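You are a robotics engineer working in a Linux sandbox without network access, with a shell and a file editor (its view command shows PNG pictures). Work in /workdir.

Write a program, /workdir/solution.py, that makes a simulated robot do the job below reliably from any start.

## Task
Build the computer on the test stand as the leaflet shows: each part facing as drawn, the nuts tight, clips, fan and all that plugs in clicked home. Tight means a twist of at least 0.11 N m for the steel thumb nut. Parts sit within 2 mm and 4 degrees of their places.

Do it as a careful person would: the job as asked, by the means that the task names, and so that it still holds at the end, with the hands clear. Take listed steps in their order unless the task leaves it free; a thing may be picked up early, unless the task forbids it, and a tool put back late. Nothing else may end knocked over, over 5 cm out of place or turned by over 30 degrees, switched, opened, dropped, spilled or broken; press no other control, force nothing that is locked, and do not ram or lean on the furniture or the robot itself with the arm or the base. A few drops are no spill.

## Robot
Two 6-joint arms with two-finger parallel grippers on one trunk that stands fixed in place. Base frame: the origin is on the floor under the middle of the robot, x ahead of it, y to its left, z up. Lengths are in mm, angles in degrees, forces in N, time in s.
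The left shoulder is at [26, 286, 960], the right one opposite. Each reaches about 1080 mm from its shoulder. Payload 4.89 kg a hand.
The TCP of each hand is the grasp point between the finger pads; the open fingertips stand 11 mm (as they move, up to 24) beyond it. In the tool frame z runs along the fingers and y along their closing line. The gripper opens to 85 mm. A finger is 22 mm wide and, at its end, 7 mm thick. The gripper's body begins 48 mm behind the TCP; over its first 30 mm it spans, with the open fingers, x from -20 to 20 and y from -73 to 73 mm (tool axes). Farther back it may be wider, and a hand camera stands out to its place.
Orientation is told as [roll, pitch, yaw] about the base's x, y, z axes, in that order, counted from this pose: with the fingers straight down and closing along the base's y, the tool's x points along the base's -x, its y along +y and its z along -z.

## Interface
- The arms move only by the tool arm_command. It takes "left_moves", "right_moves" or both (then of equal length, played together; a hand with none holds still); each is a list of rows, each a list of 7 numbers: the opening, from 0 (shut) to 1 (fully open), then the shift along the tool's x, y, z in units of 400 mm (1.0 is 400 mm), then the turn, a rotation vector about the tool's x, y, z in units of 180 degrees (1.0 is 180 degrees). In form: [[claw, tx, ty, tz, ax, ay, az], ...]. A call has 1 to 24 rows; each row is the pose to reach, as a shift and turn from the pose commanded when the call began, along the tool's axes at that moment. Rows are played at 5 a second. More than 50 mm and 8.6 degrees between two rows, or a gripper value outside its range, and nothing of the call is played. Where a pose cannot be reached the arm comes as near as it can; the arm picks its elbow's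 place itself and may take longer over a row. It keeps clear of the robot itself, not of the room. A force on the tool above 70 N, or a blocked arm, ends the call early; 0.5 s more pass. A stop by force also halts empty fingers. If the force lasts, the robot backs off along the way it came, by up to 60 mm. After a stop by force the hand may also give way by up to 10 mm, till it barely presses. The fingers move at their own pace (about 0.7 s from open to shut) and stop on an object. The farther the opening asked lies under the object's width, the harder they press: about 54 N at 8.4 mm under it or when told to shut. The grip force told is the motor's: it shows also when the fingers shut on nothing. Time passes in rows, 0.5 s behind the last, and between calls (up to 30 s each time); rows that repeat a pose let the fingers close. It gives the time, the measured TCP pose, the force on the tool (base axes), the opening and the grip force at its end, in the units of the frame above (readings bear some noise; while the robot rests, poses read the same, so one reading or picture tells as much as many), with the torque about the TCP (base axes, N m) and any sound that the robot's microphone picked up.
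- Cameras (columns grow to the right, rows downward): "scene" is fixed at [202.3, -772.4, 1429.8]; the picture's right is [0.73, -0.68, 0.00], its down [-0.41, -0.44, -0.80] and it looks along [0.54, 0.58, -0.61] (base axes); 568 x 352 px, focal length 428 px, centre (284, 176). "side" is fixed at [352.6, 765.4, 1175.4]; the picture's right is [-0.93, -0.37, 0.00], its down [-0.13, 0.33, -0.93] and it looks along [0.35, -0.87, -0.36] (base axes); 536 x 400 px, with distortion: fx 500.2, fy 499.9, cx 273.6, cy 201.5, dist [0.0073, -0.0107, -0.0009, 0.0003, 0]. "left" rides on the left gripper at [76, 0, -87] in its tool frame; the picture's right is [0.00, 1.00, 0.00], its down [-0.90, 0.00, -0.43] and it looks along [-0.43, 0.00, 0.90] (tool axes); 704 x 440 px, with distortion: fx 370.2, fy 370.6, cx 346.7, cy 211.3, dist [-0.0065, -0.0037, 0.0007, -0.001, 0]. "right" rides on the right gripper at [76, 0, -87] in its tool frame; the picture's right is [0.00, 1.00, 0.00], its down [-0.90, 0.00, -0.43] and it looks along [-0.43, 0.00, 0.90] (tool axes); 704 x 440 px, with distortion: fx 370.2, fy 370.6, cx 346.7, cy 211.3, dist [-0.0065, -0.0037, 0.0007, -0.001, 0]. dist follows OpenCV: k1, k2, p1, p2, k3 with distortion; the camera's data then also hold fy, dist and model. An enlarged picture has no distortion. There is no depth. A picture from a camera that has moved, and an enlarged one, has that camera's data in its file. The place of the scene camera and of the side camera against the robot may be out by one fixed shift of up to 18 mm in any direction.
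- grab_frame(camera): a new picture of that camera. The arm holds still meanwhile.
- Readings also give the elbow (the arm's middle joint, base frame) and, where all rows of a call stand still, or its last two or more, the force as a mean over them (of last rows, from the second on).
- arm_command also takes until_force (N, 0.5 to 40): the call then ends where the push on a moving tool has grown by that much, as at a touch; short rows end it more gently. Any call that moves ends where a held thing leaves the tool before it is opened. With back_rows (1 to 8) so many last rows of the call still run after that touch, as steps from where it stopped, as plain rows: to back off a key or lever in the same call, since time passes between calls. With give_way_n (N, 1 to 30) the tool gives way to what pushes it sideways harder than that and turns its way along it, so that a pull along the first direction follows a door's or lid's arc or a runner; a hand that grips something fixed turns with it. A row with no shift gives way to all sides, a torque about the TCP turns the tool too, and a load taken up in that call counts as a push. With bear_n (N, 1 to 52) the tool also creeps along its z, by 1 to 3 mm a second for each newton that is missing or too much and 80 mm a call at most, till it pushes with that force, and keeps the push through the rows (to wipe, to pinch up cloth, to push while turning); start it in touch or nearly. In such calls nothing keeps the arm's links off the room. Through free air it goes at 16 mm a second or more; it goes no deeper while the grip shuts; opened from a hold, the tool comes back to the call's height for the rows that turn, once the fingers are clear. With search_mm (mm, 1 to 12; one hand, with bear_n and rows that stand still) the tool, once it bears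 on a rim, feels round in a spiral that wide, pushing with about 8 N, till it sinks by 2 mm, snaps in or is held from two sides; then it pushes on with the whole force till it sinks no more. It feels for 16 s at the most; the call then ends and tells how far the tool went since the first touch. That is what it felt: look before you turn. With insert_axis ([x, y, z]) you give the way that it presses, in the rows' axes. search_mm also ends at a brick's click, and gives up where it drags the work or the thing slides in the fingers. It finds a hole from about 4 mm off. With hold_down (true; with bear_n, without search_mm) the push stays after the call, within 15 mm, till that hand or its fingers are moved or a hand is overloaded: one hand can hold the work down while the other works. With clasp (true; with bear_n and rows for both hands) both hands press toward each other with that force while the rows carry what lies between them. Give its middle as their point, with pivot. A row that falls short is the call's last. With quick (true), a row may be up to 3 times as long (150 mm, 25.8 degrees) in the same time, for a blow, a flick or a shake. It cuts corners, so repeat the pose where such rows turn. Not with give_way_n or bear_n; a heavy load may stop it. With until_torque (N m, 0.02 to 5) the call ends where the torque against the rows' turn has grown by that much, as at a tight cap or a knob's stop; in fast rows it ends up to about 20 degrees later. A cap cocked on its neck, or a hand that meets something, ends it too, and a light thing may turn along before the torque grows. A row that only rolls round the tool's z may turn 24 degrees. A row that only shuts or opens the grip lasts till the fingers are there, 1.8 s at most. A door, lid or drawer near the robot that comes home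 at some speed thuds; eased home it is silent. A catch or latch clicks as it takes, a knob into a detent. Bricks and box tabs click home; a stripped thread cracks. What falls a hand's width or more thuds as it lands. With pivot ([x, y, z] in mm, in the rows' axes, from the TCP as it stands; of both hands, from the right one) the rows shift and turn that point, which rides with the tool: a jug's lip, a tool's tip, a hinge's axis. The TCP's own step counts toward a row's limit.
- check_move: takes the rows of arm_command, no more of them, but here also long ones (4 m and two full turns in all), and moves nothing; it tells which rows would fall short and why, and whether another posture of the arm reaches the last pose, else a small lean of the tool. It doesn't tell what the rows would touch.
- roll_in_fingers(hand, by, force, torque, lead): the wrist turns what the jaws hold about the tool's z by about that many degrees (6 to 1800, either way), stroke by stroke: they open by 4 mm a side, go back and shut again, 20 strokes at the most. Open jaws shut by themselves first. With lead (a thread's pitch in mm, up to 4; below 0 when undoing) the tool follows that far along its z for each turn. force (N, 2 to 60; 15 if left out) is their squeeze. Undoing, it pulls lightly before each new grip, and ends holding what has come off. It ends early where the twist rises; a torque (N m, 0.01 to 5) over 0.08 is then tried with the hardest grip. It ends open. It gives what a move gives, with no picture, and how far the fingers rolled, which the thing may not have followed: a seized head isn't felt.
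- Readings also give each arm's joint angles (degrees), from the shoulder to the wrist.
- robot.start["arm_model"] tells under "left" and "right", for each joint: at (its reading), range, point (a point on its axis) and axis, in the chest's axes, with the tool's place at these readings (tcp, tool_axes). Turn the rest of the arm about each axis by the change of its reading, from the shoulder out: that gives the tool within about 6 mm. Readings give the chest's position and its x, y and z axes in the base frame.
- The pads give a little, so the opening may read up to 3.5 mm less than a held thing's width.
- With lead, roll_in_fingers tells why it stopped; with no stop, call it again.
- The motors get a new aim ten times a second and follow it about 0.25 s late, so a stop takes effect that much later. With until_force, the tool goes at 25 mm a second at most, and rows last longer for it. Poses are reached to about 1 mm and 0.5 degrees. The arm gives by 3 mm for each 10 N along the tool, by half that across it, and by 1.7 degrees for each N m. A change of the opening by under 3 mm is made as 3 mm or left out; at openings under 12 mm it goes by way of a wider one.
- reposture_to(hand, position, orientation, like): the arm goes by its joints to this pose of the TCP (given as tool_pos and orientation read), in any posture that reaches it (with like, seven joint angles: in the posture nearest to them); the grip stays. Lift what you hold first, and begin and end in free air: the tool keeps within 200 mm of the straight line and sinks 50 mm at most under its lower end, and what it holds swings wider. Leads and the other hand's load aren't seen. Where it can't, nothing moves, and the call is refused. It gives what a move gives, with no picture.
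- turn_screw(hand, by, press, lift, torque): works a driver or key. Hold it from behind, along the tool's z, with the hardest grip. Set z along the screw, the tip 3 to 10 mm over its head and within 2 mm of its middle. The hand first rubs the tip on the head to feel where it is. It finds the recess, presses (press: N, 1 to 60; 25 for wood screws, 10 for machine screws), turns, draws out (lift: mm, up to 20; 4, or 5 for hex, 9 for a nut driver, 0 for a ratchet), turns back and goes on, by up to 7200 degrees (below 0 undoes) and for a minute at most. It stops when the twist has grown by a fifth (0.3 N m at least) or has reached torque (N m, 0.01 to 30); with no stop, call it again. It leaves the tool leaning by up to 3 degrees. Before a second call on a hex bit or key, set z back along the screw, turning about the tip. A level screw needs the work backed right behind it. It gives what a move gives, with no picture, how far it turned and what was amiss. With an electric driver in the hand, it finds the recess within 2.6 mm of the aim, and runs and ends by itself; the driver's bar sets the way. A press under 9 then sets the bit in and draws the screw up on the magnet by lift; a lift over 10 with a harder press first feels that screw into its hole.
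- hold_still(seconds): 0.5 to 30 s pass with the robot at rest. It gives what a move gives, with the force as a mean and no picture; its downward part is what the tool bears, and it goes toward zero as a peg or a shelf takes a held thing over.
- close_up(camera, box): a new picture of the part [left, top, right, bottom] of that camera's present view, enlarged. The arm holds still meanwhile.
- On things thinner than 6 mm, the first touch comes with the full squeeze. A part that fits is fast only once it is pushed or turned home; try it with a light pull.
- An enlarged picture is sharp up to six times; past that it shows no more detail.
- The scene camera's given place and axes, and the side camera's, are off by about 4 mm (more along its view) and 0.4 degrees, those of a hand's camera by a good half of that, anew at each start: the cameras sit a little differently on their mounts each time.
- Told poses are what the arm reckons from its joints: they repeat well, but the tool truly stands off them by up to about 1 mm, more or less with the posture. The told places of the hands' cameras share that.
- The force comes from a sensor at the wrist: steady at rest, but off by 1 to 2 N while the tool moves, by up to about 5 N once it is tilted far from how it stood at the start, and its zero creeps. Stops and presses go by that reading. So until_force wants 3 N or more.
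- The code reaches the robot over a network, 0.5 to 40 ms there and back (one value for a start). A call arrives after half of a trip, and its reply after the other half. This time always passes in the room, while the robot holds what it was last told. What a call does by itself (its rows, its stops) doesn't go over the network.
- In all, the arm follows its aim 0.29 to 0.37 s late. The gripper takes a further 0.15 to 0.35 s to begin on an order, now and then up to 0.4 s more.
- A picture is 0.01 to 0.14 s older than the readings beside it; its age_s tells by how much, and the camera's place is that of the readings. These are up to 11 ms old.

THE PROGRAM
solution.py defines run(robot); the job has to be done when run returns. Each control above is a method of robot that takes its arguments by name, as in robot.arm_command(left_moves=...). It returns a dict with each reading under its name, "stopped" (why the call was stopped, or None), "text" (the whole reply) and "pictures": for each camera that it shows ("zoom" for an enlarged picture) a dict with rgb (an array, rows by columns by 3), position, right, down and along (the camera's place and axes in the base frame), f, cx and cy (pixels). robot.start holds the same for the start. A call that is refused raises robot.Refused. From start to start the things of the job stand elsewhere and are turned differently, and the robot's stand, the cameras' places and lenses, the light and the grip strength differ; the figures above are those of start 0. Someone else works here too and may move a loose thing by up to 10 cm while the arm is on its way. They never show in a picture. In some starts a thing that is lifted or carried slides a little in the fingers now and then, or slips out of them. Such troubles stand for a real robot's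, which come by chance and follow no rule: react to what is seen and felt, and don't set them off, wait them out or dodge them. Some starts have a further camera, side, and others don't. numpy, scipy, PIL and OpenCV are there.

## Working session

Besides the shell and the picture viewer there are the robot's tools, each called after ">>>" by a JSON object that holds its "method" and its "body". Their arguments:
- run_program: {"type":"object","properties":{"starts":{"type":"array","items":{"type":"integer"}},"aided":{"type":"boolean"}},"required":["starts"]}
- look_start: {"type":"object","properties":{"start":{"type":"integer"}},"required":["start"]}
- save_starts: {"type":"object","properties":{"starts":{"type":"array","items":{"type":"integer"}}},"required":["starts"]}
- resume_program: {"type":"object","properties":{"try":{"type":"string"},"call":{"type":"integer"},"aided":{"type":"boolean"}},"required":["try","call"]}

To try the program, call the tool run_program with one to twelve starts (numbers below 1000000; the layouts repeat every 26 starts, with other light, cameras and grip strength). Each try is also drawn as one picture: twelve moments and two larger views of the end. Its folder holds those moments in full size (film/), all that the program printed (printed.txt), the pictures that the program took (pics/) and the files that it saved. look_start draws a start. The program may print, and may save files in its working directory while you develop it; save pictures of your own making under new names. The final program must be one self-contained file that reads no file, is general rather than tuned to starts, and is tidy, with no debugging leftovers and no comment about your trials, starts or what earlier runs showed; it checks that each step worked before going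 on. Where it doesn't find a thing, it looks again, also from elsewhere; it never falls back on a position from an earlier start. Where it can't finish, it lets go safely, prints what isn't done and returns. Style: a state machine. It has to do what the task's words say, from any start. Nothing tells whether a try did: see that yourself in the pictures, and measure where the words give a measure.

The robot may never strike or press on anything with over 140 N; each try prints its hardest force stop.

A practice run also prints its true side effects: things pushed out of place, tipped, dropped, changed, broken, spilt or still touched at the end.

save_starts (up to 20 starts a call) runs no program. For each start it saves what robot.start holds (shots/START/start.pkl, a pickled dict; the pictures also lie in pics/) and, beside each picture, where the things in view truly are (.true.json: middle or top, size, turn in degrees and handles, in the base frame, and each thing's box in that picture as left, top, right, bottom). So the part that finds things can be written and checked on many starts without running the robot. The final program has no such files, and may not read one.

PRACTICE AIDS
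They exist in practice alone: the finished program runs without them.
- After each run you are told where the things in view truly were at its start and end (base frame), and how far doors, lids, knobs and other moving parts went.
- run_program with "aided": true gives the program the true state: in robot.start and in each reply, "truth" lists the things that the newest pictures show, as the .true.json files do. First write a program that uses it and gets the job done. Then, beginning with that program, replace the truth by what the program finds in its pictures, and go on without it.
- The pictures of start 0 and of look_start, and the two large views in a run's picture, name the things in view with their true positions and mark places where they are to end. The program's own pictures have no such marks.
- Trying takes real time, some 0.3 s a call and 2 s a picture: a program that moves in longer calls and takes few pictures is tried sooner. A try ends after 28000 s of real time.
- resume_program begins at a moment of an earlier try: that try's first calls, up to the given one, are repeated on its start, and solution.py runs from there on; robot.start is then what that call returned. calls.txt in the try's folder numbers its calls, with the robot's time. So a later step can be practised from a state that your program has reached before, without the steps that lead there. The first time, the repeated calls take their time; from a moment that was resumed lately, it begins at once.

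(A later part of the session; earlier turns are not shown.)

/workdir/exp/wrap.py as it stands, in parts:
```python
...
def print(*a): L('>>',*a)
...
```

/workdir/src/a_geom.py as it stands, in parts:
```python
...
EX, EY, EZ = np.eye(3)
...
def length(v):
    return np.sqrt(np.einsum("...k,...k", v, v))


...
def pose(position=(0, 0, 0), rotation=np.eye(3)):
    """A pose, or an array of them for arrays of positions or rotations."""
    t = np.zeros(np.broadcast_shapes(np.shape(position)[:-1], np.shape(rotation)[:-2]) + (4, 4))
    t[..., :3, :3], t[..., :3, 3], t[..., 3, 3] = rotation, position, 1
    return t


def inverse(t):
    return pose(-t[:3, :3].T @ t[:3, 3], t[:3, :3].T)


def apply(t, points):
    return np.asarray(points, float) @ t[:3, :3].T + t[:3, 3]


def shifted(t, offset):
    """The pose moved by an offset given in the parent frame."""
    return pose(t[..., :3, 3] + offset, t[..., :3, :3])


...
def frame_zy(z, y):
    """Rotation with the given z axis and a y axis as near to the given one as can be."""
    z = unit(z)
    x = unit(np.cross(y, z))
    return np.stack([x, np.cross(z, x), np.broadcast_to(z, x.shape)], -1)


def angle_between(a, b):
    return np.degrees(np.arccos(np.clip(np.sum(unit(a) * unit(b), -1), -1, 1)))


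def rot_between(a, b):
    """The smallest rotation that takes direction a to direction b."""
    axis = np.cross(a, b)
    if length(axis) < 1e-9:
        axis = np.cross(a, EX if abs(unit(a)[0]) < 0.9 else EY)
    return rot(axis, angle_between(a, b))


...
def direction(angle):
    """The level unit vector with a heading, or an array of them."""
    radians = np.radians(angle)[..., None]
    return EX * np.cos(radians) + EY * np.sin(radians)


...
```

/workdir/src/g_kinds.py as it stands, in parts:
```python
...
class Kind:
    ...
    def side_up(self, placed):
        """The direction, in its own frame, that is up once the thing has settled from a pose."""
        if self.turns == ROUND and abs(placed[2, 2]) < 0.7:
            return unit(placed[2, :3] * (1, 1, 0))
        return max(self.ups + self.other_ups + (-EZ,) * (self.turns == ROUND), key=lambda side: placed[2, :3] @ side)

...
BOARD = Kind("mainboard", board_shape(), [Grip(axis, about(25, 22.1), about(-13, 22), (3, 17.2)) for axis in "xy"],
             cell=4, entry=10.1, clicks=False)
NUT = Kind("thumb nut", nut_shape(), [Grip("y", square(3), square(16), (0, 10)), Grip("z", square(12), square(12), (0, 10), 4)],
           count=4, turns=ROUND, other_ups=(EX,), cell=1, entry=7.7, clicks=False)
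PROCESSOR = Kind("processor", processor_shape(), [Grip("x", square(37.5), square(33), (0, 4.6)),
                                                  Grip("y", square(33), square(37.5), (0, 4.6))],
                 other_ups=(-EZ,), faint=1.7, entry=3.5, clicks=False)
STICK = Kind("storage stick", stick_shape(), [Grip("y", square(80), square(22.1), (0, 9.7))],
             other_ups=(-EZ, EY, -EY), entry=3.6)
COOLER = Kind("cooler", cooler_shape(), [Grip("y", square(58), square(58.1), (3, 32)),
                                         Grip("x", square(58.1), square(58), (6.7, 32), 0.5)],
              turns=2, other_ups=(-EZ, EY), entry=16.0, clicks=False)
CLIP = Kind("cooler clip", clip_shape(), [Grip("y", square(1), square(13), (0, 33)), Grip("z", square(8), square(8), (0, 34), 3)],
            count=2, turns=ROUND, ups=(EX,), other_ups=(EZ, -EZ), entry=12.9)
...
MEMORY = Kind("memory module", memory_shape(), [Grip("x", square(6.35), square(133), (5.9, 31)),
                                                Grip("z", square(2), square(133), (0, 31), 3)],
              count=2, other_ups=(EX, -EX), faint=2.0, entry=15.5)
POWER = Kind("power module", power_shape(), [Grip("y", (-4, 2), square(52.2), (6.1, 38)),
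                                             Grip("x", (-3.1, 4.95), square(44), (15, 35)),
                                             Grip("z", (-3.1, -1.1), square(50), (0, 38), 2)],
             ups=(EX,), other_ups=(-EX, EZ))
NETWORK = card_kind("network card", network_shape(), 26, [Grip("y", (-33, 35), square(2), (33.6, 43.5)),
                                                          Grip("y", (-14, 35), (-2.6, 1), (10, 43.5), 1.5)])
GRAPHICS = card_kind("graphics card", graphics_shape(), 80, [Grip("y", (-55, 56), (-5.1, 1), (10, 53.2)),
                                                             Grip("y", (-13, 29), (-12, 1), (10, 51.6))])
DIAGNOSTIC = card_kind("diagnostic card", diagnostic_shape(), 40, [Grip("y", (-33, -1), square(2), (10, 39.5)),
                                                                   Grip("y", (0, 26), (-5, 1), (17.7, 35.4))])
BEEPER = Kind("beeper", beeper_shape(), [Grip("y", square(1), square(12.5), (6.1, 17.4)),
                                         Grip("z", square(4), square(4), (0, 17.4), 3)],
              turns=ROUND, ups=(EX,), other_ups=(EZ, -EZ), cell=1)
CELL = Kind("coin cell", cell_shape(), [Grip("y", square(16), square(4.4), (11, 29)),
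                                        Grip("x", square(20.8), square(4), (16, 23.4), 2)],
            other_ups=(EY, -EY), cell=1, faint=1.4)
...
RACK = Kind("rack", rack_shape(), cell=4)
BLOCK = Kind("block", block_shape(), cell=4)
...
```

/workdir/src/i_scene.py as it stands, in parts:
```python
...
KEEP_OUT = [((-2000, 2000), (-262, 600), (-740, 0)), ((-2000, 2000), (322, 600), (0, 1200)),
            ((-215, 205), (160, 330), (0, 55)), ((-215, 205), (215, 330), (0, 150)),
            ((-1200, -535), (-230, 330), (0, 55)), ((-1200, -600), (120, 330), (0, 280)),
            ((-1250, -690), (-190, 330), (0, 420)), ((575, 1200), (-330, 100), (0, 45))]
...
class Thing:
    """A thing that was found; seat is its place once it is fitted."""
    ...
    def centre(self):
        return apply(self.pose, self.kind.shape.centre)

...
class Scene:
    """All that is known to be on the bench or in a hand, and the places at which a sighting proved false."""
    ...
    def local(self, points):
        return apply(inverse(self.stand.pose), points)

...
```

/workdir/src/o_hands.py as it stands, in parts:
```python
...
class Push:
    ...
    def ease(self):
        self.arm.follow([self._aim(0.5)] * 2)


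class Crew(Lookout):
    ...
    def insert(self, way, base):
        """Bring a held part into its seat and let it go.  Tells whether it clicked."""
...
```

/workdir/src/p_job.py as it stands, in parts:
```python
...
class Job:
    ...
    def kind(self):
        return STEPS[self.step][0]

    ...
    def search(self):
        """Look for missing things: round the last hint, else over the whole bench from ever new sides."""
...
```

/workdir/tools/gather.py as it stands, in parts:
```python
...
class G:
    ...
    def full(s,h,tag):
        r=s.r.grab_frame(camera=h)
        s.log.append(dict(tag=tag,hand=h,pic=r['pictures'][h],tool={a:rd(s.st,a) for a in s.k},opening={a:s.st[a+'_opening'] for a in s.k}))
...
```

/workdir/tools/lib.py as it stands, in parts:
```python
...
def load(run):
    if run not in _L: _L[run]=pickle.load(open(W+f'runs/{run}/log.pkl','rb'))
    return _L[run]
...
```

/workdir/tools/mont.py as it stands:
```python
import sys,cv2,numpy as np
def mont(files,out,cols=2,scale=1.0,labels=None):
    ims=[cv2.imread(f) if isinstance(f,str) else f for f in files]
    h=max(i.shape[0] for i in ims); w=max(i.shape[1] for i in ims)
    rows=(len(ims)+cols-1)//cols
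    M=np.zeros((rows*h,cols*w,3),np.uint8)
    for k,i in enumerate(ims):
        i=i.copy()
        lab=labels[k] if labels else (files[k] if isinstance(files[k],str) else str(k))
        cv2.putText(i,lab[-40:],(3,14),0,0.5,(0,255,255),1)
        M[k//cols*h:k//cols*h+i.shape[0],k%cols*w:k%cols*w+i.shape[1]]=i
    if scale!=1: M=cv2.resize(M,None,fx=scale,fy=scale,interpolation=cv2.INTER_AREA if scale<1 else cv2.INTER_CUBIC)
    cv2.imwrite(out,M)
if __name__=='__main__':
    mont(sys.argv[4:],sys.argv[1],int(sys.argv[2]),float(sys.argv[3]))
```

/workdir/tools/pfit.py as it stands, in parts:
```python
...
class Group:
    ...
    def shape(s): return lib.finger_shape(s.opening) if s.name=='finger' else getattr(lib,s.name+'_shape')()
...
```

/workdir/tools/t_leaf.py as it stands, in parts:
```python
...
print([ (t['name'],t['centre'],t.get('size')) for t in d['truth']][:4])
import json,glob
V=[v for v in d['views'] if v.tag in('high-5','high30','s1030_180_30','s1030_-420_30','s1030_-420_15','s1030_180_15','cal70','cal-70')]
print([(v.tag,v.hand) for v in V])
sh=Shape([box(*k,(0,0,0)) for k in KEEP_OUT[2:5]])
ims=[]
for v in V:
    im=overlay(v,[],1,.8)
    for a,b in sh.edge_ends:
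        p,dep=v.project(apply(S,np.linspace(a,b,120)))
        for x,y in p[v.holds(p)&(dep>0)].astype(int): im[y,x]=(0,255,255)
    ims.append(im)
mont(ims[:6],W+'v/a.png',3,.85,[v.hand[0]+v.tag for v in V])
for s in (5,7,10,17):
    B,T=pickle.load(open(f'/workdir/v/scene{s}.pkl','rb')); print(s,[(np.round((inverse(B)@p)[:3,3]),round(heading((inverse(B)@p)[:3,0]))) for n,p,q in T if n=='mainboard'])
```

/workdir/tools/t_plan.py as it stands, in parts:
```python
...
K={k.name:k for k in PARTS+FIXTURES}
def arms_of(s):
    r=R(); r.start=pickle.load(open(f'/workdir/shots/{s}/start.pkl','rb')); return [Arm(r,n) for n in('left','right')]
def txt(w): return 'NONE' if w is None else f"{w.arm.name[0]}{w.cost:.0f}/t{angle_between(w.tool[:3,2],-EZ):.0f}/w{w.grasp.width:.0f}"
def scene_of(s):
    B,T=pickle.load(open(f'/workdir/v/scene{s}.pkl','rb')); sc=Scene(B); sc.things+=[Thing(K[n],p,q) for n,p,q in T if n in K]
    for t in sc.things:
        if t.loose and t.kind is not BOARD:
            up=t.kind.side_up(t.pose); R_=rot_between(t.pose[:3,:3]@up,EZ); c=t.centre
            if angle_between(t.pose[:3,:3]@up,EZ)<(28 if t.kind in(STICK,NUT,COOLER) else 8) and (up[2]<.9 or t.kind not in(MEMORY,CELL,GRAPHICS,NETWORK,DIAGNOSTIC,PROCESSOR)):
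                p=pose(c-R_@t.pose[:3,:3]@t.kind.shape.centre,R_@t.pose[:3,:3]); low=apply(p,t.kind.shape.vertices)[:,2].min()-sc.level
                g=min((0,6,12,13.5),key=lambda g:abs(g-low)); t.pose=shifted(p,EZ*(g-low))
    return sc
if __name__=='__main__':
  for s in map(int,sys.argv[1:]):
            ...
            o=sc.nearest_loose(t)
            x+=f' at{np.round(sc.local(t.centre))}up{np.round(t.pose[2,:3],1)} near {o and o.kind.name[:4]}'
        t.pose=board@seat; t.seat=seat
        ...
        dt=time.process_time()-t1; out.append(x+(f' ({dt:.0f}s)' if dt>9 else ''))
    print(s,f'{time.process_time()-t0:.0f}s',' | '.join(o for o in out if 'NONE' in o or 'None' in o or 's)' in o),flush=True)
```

```bash
cd /workdir; export OMP_NUM_THREADS=1; python - <<'E'
import sys; sys.path.insert(0,'tools')
s=open('tools/t_plan.py').read()
a=s.index('def scene_of'); b=s.index("if __name__")
s=s[:a]+'''import json,glob
def truth_of(s): return [t for f in glob.glob(f'/workdir/shots/{s}/pics/*.true.json') for t in json.load(open(f)) if 'centre' in t]
def scene_of(s):
    B,T=pickle.load(open(f'/workdir/v/scene{s}.pkl','rb')); sc=Scene(B); sc.things+=[Thing(K[n],p,q) for n,p,q in T if n in K]; TR=truth_of(s)
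    st=[t for t in TR if 'stand' in t['name']]
    for t in sc.things:
        if t.loose:
            up=t.kind.side_up(t.pose); R_=rot_between(t.pose[:3,:3]@up,EZ); c=t.centre
            m=[x for x in TR if t.kind.name.split()[-1] in x['name'] and length((c-x['centre'])[:2])<14]; t.m=m[0] if m else None
            flat=angle_between(t.pose[:3,:3]@up,EZ)<(28 if t.kind in(STICK,NUT,COOLER,BOARD) else 14)
            if flat and (up[2]<.9 or t.kind not in(MEMORY,CELL,GRAPHICS,NETWORK,DIAGNOSTIC,PROCESSOR)) and t.kind is not BOARD:
                if angle_between(t.pose[:3,:3]@up,EZ)<8 and t.kind in(POWER,NETWORK,DIAGNOSTIC,GRAPHICS,BEEPER): R_=np.eye(3)
                p=pose(c-R_@t.pose[:3,:3]@t.kind.shape.centre,R_@t.pose[:3,:3]); low=apply(p,t.kind.shape.vertices)[:,2].min()-sc.level
                x,y,_=sc.local(c); g=0
                if abs(x)<125 and abs(y)<104: g=6
                for h in sc.things:
                    if h.kind in(RACK,BLOCK):
                        q=apply(inverse(h.pose),c); sp=h.kind.shape.spans[0]
                        if abs(q[0])<sp[0][1] and abs(q[1])<sp[1][1]: g=sp[2][1]
                t.pose=shifted(p,EZ*(g-low)) if low<g+6 else p
            if t.kind is BOARD:
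                p=pose(c-R_@t.pose[:3,:3]@t.kind.shape.centre,R_@t.pose[:3,:3]); t.pose=shifted(p,EZ*(sc.level+29-apply(p,t.kind.shape.centre)[2]))
    return sc
'''+s[b:]
s=s.replace("""x+=f' at{np.round(sc.local(t.centre))}up""","""x+=f' T{t.m and (t.m["centre"][2]-740,t.m["tilt"])} at{np.round(sc.local(t.centre))}up""")
s=s.replace("if 'NONE' in o or 'None' in o or 's)' in o","if 'aside NONE' in o or re.search('aside .... NONE|>NONE|sNone|s\\\\)',o) or (':NONE' in o and o[:4] not in('cool','beep'))")
open('tools/t_plan.py','w').write(s)
E
cd tools; (python t_plan.py $(seq 0 2 25) > /tmp/p0.txt 2>&1 & python t_plan.py $(seq 1 2 25) > /tmp/p1.txt 2>&1; wait); cat /tmp/p0.txt /tmp/p1.txt | sort -n | cut -c1-600
```

```text
0 10s beep:NONE aside NONE l336>0,1388>354 r264>0,1500>484 TNone at[-143.  105.    5.]up[ 1.  0. -0.] near None
1 10s [aside grap NONE [ 152. -139.   14.]] | grap:NONE aside NONE l0>0,1964>1958 r0>0,3612>3543 TNone at[ 152. -139.   14.]up[0.  0.9 0.4] near None
2 6s thum:NONE aside NONE l0>0,0>0 r476>0,1634>356 TNone at[165. 116.   7.]up[ 1.  0. -0.] near grap s(9, 'r', 90, 0)
3 7s 
4 6s [aside powe NONE [140.  85.   5.]] | powe:NONE aside NONE l0>0,446>404 r393>0,3046>2273 TNone at[140.  85.   5.]up[ 1.  0. -0.] near None | grap:NONE aside NONE l0>0,1966>1960 r0>0,3620>3552 TNone at[301. 174.   7.]up[-0.  1. -0.] near None
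5 8s main:NONE aside NONE l1905>1312,1104>758 r0>0,2434>2255 TNone at[-366.   68.   28.]up[ 0. -0.  1.] near netw
6 4s powe:NONE aside NONE l0>0,444>402 r86>0,3047>2273 TNone at[278. 208.   4.]up[ 1.  -0.  -0.1] near None
7 11s main:NONE aside NONE l1492>980,142>45 r0>0,1734>1536 TNone at[-372.   59.   24.]up[-0. -0.  1.] near None | thum:NONE aside NONE l1256>1116,714>0 r1148>1006,1180>0 TNone at[-444. -237.   13.]up[0. 0. 1.] near None sNone
8 5s 
9 10s stor:NONE aside NONE l0>0,3582>1344 r0>0,0>0 TNone at[463.  93.   3.]up[-0. -0.  1.] near powe | powe:NONE aside NONE l0>0,4670>3559 r0>0,0>0 TNone at[410. 172.   4.]up[ 1.  -0.  -0.1] near None | grap:NONE aside l7/t0/w57 l2620>1409,4078>4010 r0>0,0>0 TNone at[215.   4.  22.]up[-0.  1.  0.] near None
10 7s main:NONE aside NONE l1876>1324,1108>785 r0>0,2444>2283 TNone at[-364.   67.   27.]up[-0.  0.  1.] near netw
11 5s 
12 5s powe:NONE aside NONE l0>0,430>388 r0>0,3046>2273 TNone at[293. 175.   5.]up[ 1.   0.  -0.1] near None
13 5s 
14 5s 
15 5s powe:NONE aside NONE l0>0,452>406 r0>0,3046>2235 TNone at[350. 203.   5.]up[ 1.   0.  -0.1] near None
16 8s thum:NONE aside NONE l7800>3588,0>0 r7924>3164,1634>360 TNone at[-230.  -77.   15.]up[1. 0. 0.] near netw s(9, 'r', 270, 0)
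17 5s powe:NONE aside NONE l0>0,450>408 r416>0,3046>2209 TNone at[422.  31.   5.]up[ 1.  0. -0.] near None
18 4s 
19 4s 
20 7s [aside cool NONE [-134.  -27.   11.]] | thum:NONE aside NONE l0>0,0>0 r288>0,1634>360 TNone at[180. 136.   4.]up[-0.  0.  1.] near None s(9, 'r', 270, 0)
21 4s 
22 5s powe:NONE aside NONE l0>0,434>392 r74>0,3045>2273 TNone at[259. 124.   5.]up[ 1.  -0.  -0.1] near None
23 9s 
24 5s 
25 4s [aside stor NONE [-90. 114.   4.]] | thum:NONE aside NONE l432>0,0>0 r4>0,1634>332 TNone at[-185.  168.   10.]up[-0.  0.  1.] near None s(9, 'r', 90, 0) | stor:NONE aside NONE l0>0,1454>448 r0>0,2426>1038 TNone at[-90. 114.   4.]up[-0.  0. -1.] near None | netw:NONE aside NONE l0>0,3150>2794 r0>0,5266>4122 TNone at[333. 210.   3.]up[-0.1  1.   0. ] near None
```

```bash
cd /workdir; for s in 4 6 12 1; do grep -h "discovered" runs/030_start$s/log.txt | head -2 | cut -c1-1100; grep -h "stand \[" runs/030_start$s/log.txt | tail -1 | cut -c1-200; done; python - <<'E'
import json,glob
for s in (6,12):
  print(sorted({(t['name'],tuple(t.get('centre',t.get('top',[])))) for f in glob.glob(f'shots/{s}/pics/*.true.json') for t in json.load(open(f))}))
E
```

```text
[81]   discovered [('mainboard', 0.5, [-275, 20, 30]), ('rack', 0.72, [276, -7, 7]), ('block', 0.82, [-285, -159, 7]), ('graphics card', 0.7, [302, 175, 7]), ('network card', 0.69, [452, -163, 3]), ('diagnostic card', 0.66, [56, 10, 9]), ('cooler', 0.57, [-32, -209, 18]), ('fan', 0.71, [74, -180, 7]), ('memory module', 0.55, [372, 26, 21]), ('memory module', 0.41, [334, 26, 22]), ('power module', 0.33, [141, 85, 9]), ('storage stick', 0.6, [218, -161, 8]), ('processor', 0.56, [-141, -167, 15]), ('cooler clip', 0.9, [-399, -230, 6]), ('cooler clip', 0.87, [-408, -157, 6]), ('coin cell', 0.47, [234, -64, 23]),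 ('beeper', 0.58, [-49, 61, 8]), ('thumb nut', 0.8, [-279, -227, 4]), ('thumb nut', 0.62, [-356, -101, 6]), ('thumb nut', 0.62, [-32, -32, 10]), ('thumb nut', 0.56, [-4, 7, 11])] missing []
[81]   discovered [] missing []
[39]   stand [ 864.5 -119.7  740.5][  0.   0. -90.] leaflet [  2.4 124.5   2.6][58.6 -0.4 -0.4]
[81]   discovered [('mainboard', 0.63, [-372, 59, 29]), ('rack', 0.76, [276, -7, 7]), ('block', 0.87, [-285, -159, 7]), ('graphics card', 0.76, [429, -135, 7]), ('network card', 0.75, [335, -158, 9]), ('diagnostic card', 0.68, [54, 43, 9]), ('cooler', 0.49, [15, -173, 20]), ('fan', 0.76, [108, -179, 7]), ('memory module', 0.58, [372, 26, 22]), ('memory module', 0.49, [335, 26, 23]), ('power module', 0.57, [279, 208, 4]), ('storage stick', 0.6, [237, -186, 5]), ('processor', 0.51, [-123, -164, 16]), ('cooler clip', 0.9, [-415, -162, 7]), ('cooler clip', 0.89, [-78, -225, 6]), ('coin cell', 0.56, [234, -64, 23]), ('beeper', 0.68, [-234, -239, 6]), ('thumb nut', 0.68, [56, -47, 8]), ('thumb nut', 0.64, [-103, -33, 11]), ('thumb nut', 0.56, [-89, 24, 5]), ('thumb nut', 0.5, [-166, 93, 6])] missing []
[81]   discovered [] missing []
[39]   stand [ 864.2 -119.7  739.7][  0.    0.  -90.1] leaflet [ -4.6 128.6   2.7][58.5 -0.4  0.2]
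[81]   discovered [('mainboard', 0.54, [-284, 7, 30]), ('rack', 0.8, [276, -7, 8]), ('block', 0.83, [-286, -159, 7]), ('graphics card', 0.59, [457, -6, 8]), ('network card', 0.65, [-12, -13, 9]), ('diagnostic card', 0.64, [248, -234, 9]), ('cooler', 0.59, [-31, -184, 20]), ('fan', 0.67, [90, -183, 7]), ('memory module', 0.53, [373, 26, 22]), ('memory module', 0.43, [335, 26, 23]), ('power module', 0.51, [295, 176, 5]), ('storage stick', 0.62, [237, -201, 5]), ('processor', 0.51, [-133, -148, 16]), ('cooler clip', 0.83, [-417, -136, 7]), ('cooler clip', 0.54, [-68, 89, 9]), ('coin cell', 0.38, [235, -65, 25]), ('beeper', 0.84, [-167, -216, 6]), ('thumb nut', 0.72, [62, -31, 10]), ('thumb nut', 0.69, [-331, -252, 4]), ('thumb nut', 0.67, [-82, -62, 9]), ('thumb nut', 0.25, [-99, 34, 14])] missing []
[81]   discovered [('thumb nut', 0.41, [-316, -254, 12])] missing []
[39]   stand [ 864.6 -119.6  739.9][  0.    0.  -89.9] leaflet [  2.7 130.5   2.1][58.6  0.2 -0.5]
[81]   discovered [('mainboard', 0.5, [-323, 1, 30]), ('rack', 0.72, [276, -7, 8]), ('block', 0.86, [-285, -159, 7]), ('graphics card', 0.28, [153, -140, 8]), ('network card', 0.69, [55, 70, 9]), ('diagnostic card', 0.65, [461, -118, 4]), ('cooler', 0.67, [44, -183, 20]), ('fan', 0.74, [295, -192, 7]), ('memory module', 0.48, [372, 26, 22]), ('memory module', 0.4, [334, 25, 23]), ('power module', 0.54, [210, -158, 5]), ('storage stick', 0.63, [-53, -215, 5]), ('processor', 0.56, [-140, -154, 16]), ('cooler clip', 0.88, [-176, -86, 7]), ('cooler clip', 0.68, [71, -27, 12]), ('coin cell', 0.39, [234, -65, 25]), ('beeper', 0.69, [-349, -223, 7]), ('thumb nut', 0.79, [-408, -207, 5]), ('thumb nut', 0.57, [-11, 15, 12]), ('thumb nut', 0.51, [-276, -201, 17]), ('thumb nut', 0.44, [-235, -120, 17])] missing []
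[81]   discovered [('graphics card', 0.3, [153, -139, 7])] missing []
[39]   stand [ 864.3 -119.4  739.7][  0.   0. -90.] leaflet [  6.2 129.7   0.9][59.3  0.1  0. ]Traceback (most recent call last):
  File "<stdin>", line 3, in <module>
TypeError: string indices must be integers, not 'str'
```

```bash
cd /workdir; export OMP_NUM_THREADS=1; cat > tools/t_map.py <<'E'
from t_plan import *
from mont import mont
def draw(sc,arms,title,S=0.62):
    im=np.full((int(620*S),int(1150*S),3),245,np.uint8); inv=inverse(sc.stand.pose)
    P=lambda p:np.rint(np.column_stack([(p[:,0]+560)*S,(330-p[:,1])*S])).astype(np.int32)
    for sp in KEEP_OUT[1:]: cv2.rectangle(im,tuple(P(np.array([[sp[0][0],sp[1][0]]]))[0].tolist()),tuple(P(np.array([[sp[0][1],sp[1][1]]]))[0].tolist()),(200,200,255),1)
    for t in sorted(sc.things,key=lambda t:t.centre[2]-(100 if not t.kind.grips else 0)):
        for sp in t.kind.shape.hull:
            h=cv2.convexHull(P(apply(inv@t.pose,np.array(list(itertools.product(*sp))))))
            cv2.fillPoly(im,[h],(150,200,230) if not t.kind.grips else (190,190,190)); cv2.polylines(im,[h],True,(60,60,60),1)
    for t in sc.things:
        if t.kind.grips: cv2.putText(im,t.kind.name[:3] if t.kind is not CLIP else 'cl',tuple(P(apply(inv,t.centre[None]))[0].tolist()),0,.4,(0,0,200),1)
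    for a,col in zip(arms,((200,0,0),(0,140,0))):
        for tilt in (0,30,45,60,66):
            pts=[]
            for az in range(-60,61,4):
                r=np.arange(700,1150,3.); d=direction(az); z=d*math.sin(math.radians(tilt))-EZ*math.cos(math.radians(tilt))
                tips=a.kinematics.base*(1,1,0)+r[:,None]*d+EZ*(sc.level+1+11*math.sin(math.radians(tilt)))
                e=np.max([a.kinematics.ease(pose(tips-z*22,frame_zy(z,s*direction(az+90)))) for s in(1,-1)],0); pts.append(tips[np.flatnonzero(e>3)[-1]])
            if title=='0' and a.name=='left': print(tilt,length((pts[15]-a.kinematics.base)[:2]))
            cv2.polylines(im,[P(apply(inv,np.array(pts)))],False,col,1)
    cv2.putText(im,title,(5,25),0,.9,(0,0,0),2); return im
if __name__=='__main__':
    F=[]
    for s in sys.argv[1:]: cv2.imwrite(f'/tmp/map{s}.png',draw(scene_of(int(s)),arms_of(int(s)),s)); F.append(f'/tmp/map{s}.png')
    I=[cv2.imread(f) for f in F]; I+=[0*I[0]]*(len(I)%2); cv2.imwrite('/workdir/v/map.png',np.vstack([np.hstack(I[k:k+2]) for k in range(0,len(I),2)]))
E
cd tools; python t_map.py 0 4 6 9 12 17 22 25
```

```text
0 919.0
30 1039.0
45 1072.0
60 1084.0
66 1081.0
```

View /workdir/v/map.png

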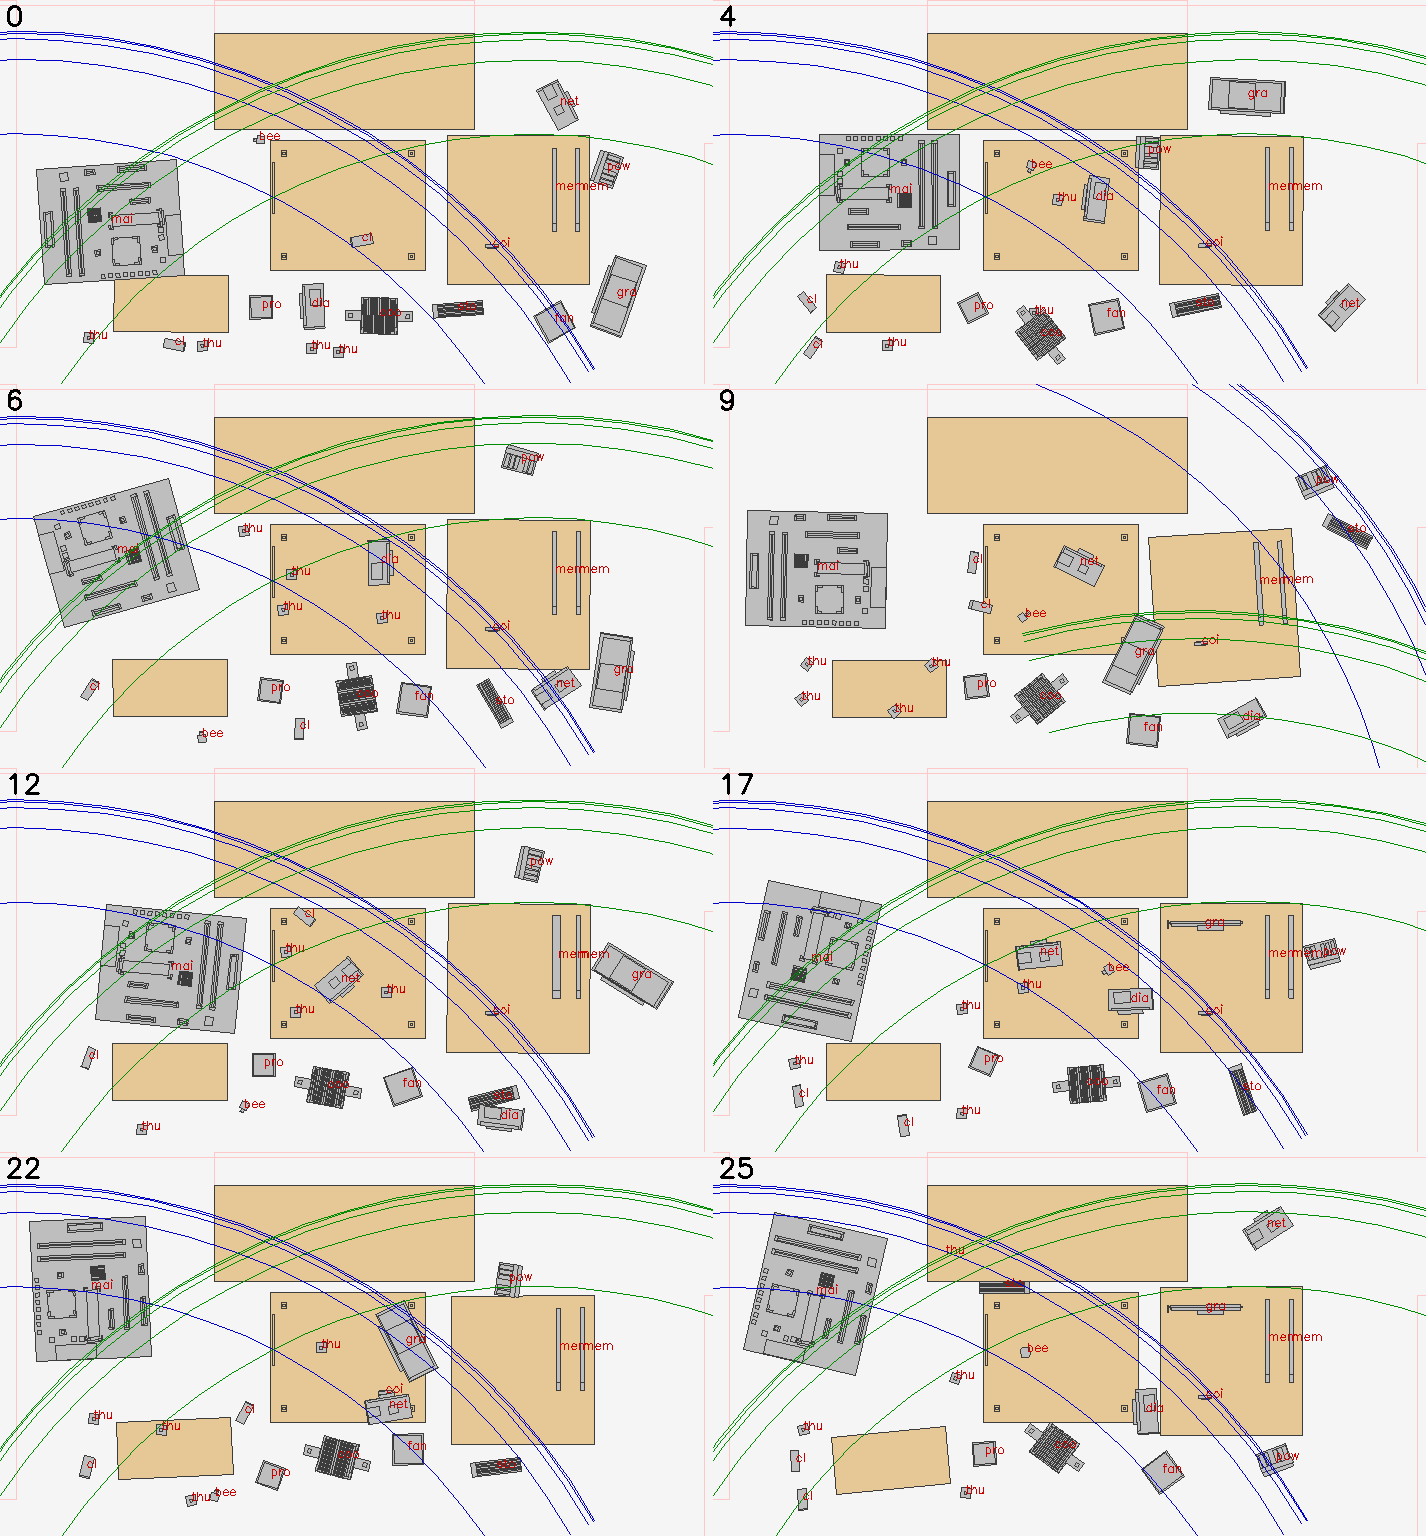

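```bash
cd /workdir; sed -n 1,129p src/c_solid.py | grep -n -A62 "^class Shape" | cut -c1-190; grep -n "^def " src/a_geom.py | cut -c1-110
```

```text
71:class Shape:
72-    """Solids for the eye, and boxes (x, y and z spans) for keeping clear."""
73-
74-    def __init__(self, solids):
75-        self.solids = solids
76-        self.edge_ends = np.concatenate([s.edge_ends for s in solids])
77-        self.edge_normals = np.concatenate([s.edge_normals for s in solids])
78-        self.edge_smooth = np.concatenate([s.edge_smooth for s in solids])
79-        self.vertices = np.concatenate([s.vertices for s in solids])
80-        self.first_vertex = np.cumsum([0] + [len(s.vertices) for s in solids[:-1]])
81-        self.low, self.high = self.vertices.min(0), self.vertices.max(0)
82-        self.centre = (self.low + self.high) / 2
83-        self.radius = float(np.linalg.norm(self.vertices - self.centre, axis=1).max())
84-        self.spans = np.array([np.column_stack([s.vertices.min(0), s.vertices.max(0)]) for s in solids])
85-        self.hull = self.spans[np.ptp(self.spans, axis=2).min(1) > 0.1]
86-        self.inside = np.concatenate([0.75 * s.vertices + 0.25 * s.vertices.mean(0) for s in solids])
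87-        self.corners = np.array(list(itertools.product(*zip(self.low, self.high))))
88-
89-    def holds(self, points, rim=0.0):
90-        """Which of the points, given in its own frame, lie in its boxes or within a rim of them."""
91-        return np.all((points[:, None] > self.hull[:, :, 0] - rim) & (points[:, None] < self.hull[:, :, 1] + rim), axis=2).any(1)
92-
93-    def resting(self, up):
94-        """The pose in which it stands over the origin with one of its directions up."""
95-        rotation = rot_between(up, EZ)
96-        return pose(-(rotation @ self.centre) * (1, 1, 0) - EZ * (self.vertices @ rotation[2]).min(), rotation)
97-
98-
99-def trace(bodies, view, pixels):
100-    """Cast the rays of pixels into bodies, a list of (shape, pose).
101-
102-    Gives for each ray the depth, the body's index (-1 for none), the colour and the normal of what it meets.
103-    """
104-    count = len(pixels)
105-    depth, owner = np.full(count, np.inf), np.full(count, -1)
106-    colour, normal = np.zeros((count, 3)), np.zeros((count, 3))
107-    rays = view.rays(pixels)
108-    for index, (shape, placed) in enumerate(bodies):
109-        corners, corner_depth = view.project(apply(placed, shape.vertices))
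110-        behind = np.minimum.reduceat(corner_depth, shape.first_vertex) < 5
111-        low = np.minimum.reduceat(corners, shape.first_vertex)
112-        high = np.maximum.reduceat(corners, shape.first_vertex)
113-        near = ((pixels[:, 0] >= low[:, :1]) & (pixels[:, 0] <= high[:, :1])
114-                & (pixels[:, 1] >= low[:, 1:]) & (pixels[:, 1] <= high[:, 1:]) & ~behind[:, None])
115-        origin = apply(inverse(placed), view.position)
116-        local = rays @ placed[:3, :3]
117-        for number in np.flatnonzero(near.any(1)):
118-            solid, which = shape.solids[number], np.flatnonzero(near[number])
119-            slope = local[which] @ solid.normals.T
120-            slope[np.abs(slope) < 1e-9] = 1e-9
121-            crossing = (solid.offsets - solid.normals @ origin) / slope
122-            entering = np.where(slope < 0, crossing, -np.inf)
123-            face = entering.argmax(1)
124-            enter = entering[np.arange(len(which)), face]
125-            hit = (enter < np.where(slope > 0, crossing, np.inf).min(1)) & (enter < depth[which]) & (enter > 0)
126-            which = which[hit]
127-            depth[which], owner[which], colour[which] = enter[hit], index, solid.colour
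128-            normal[which] = solid.normals[face[hit]] @ placed[:3, :3].T
129-    return depth, owner, colour, normal
21:def vec(*values):
25:def length(v):
29:def unit(v):
33:def dot(a, b):
37:def rot_from_vector(v):
42:def rot_vector(rotation):
47:def rot(axis, angle):
51:def pose(position=(0, 0, 0), rotation=np.eye(3)):
58:def inverse(t):
62:def apply(t, points):
66:def shifted(t, offset):
71:def backed(tool, way):
76:def turned(t, axis, angle, point=None):
83:def frame_zy(z, y):
90:def angle_between(a, b):
94:def rot_between(a, b):
102:def distance(a, b):
108:def blend(a, b, share):
113:def line_of_poses(a, b, step, turn_step):
120:def wrap(angle):
124:def heading(v):
128:def direction(angle):
134:def yaws(count):
```

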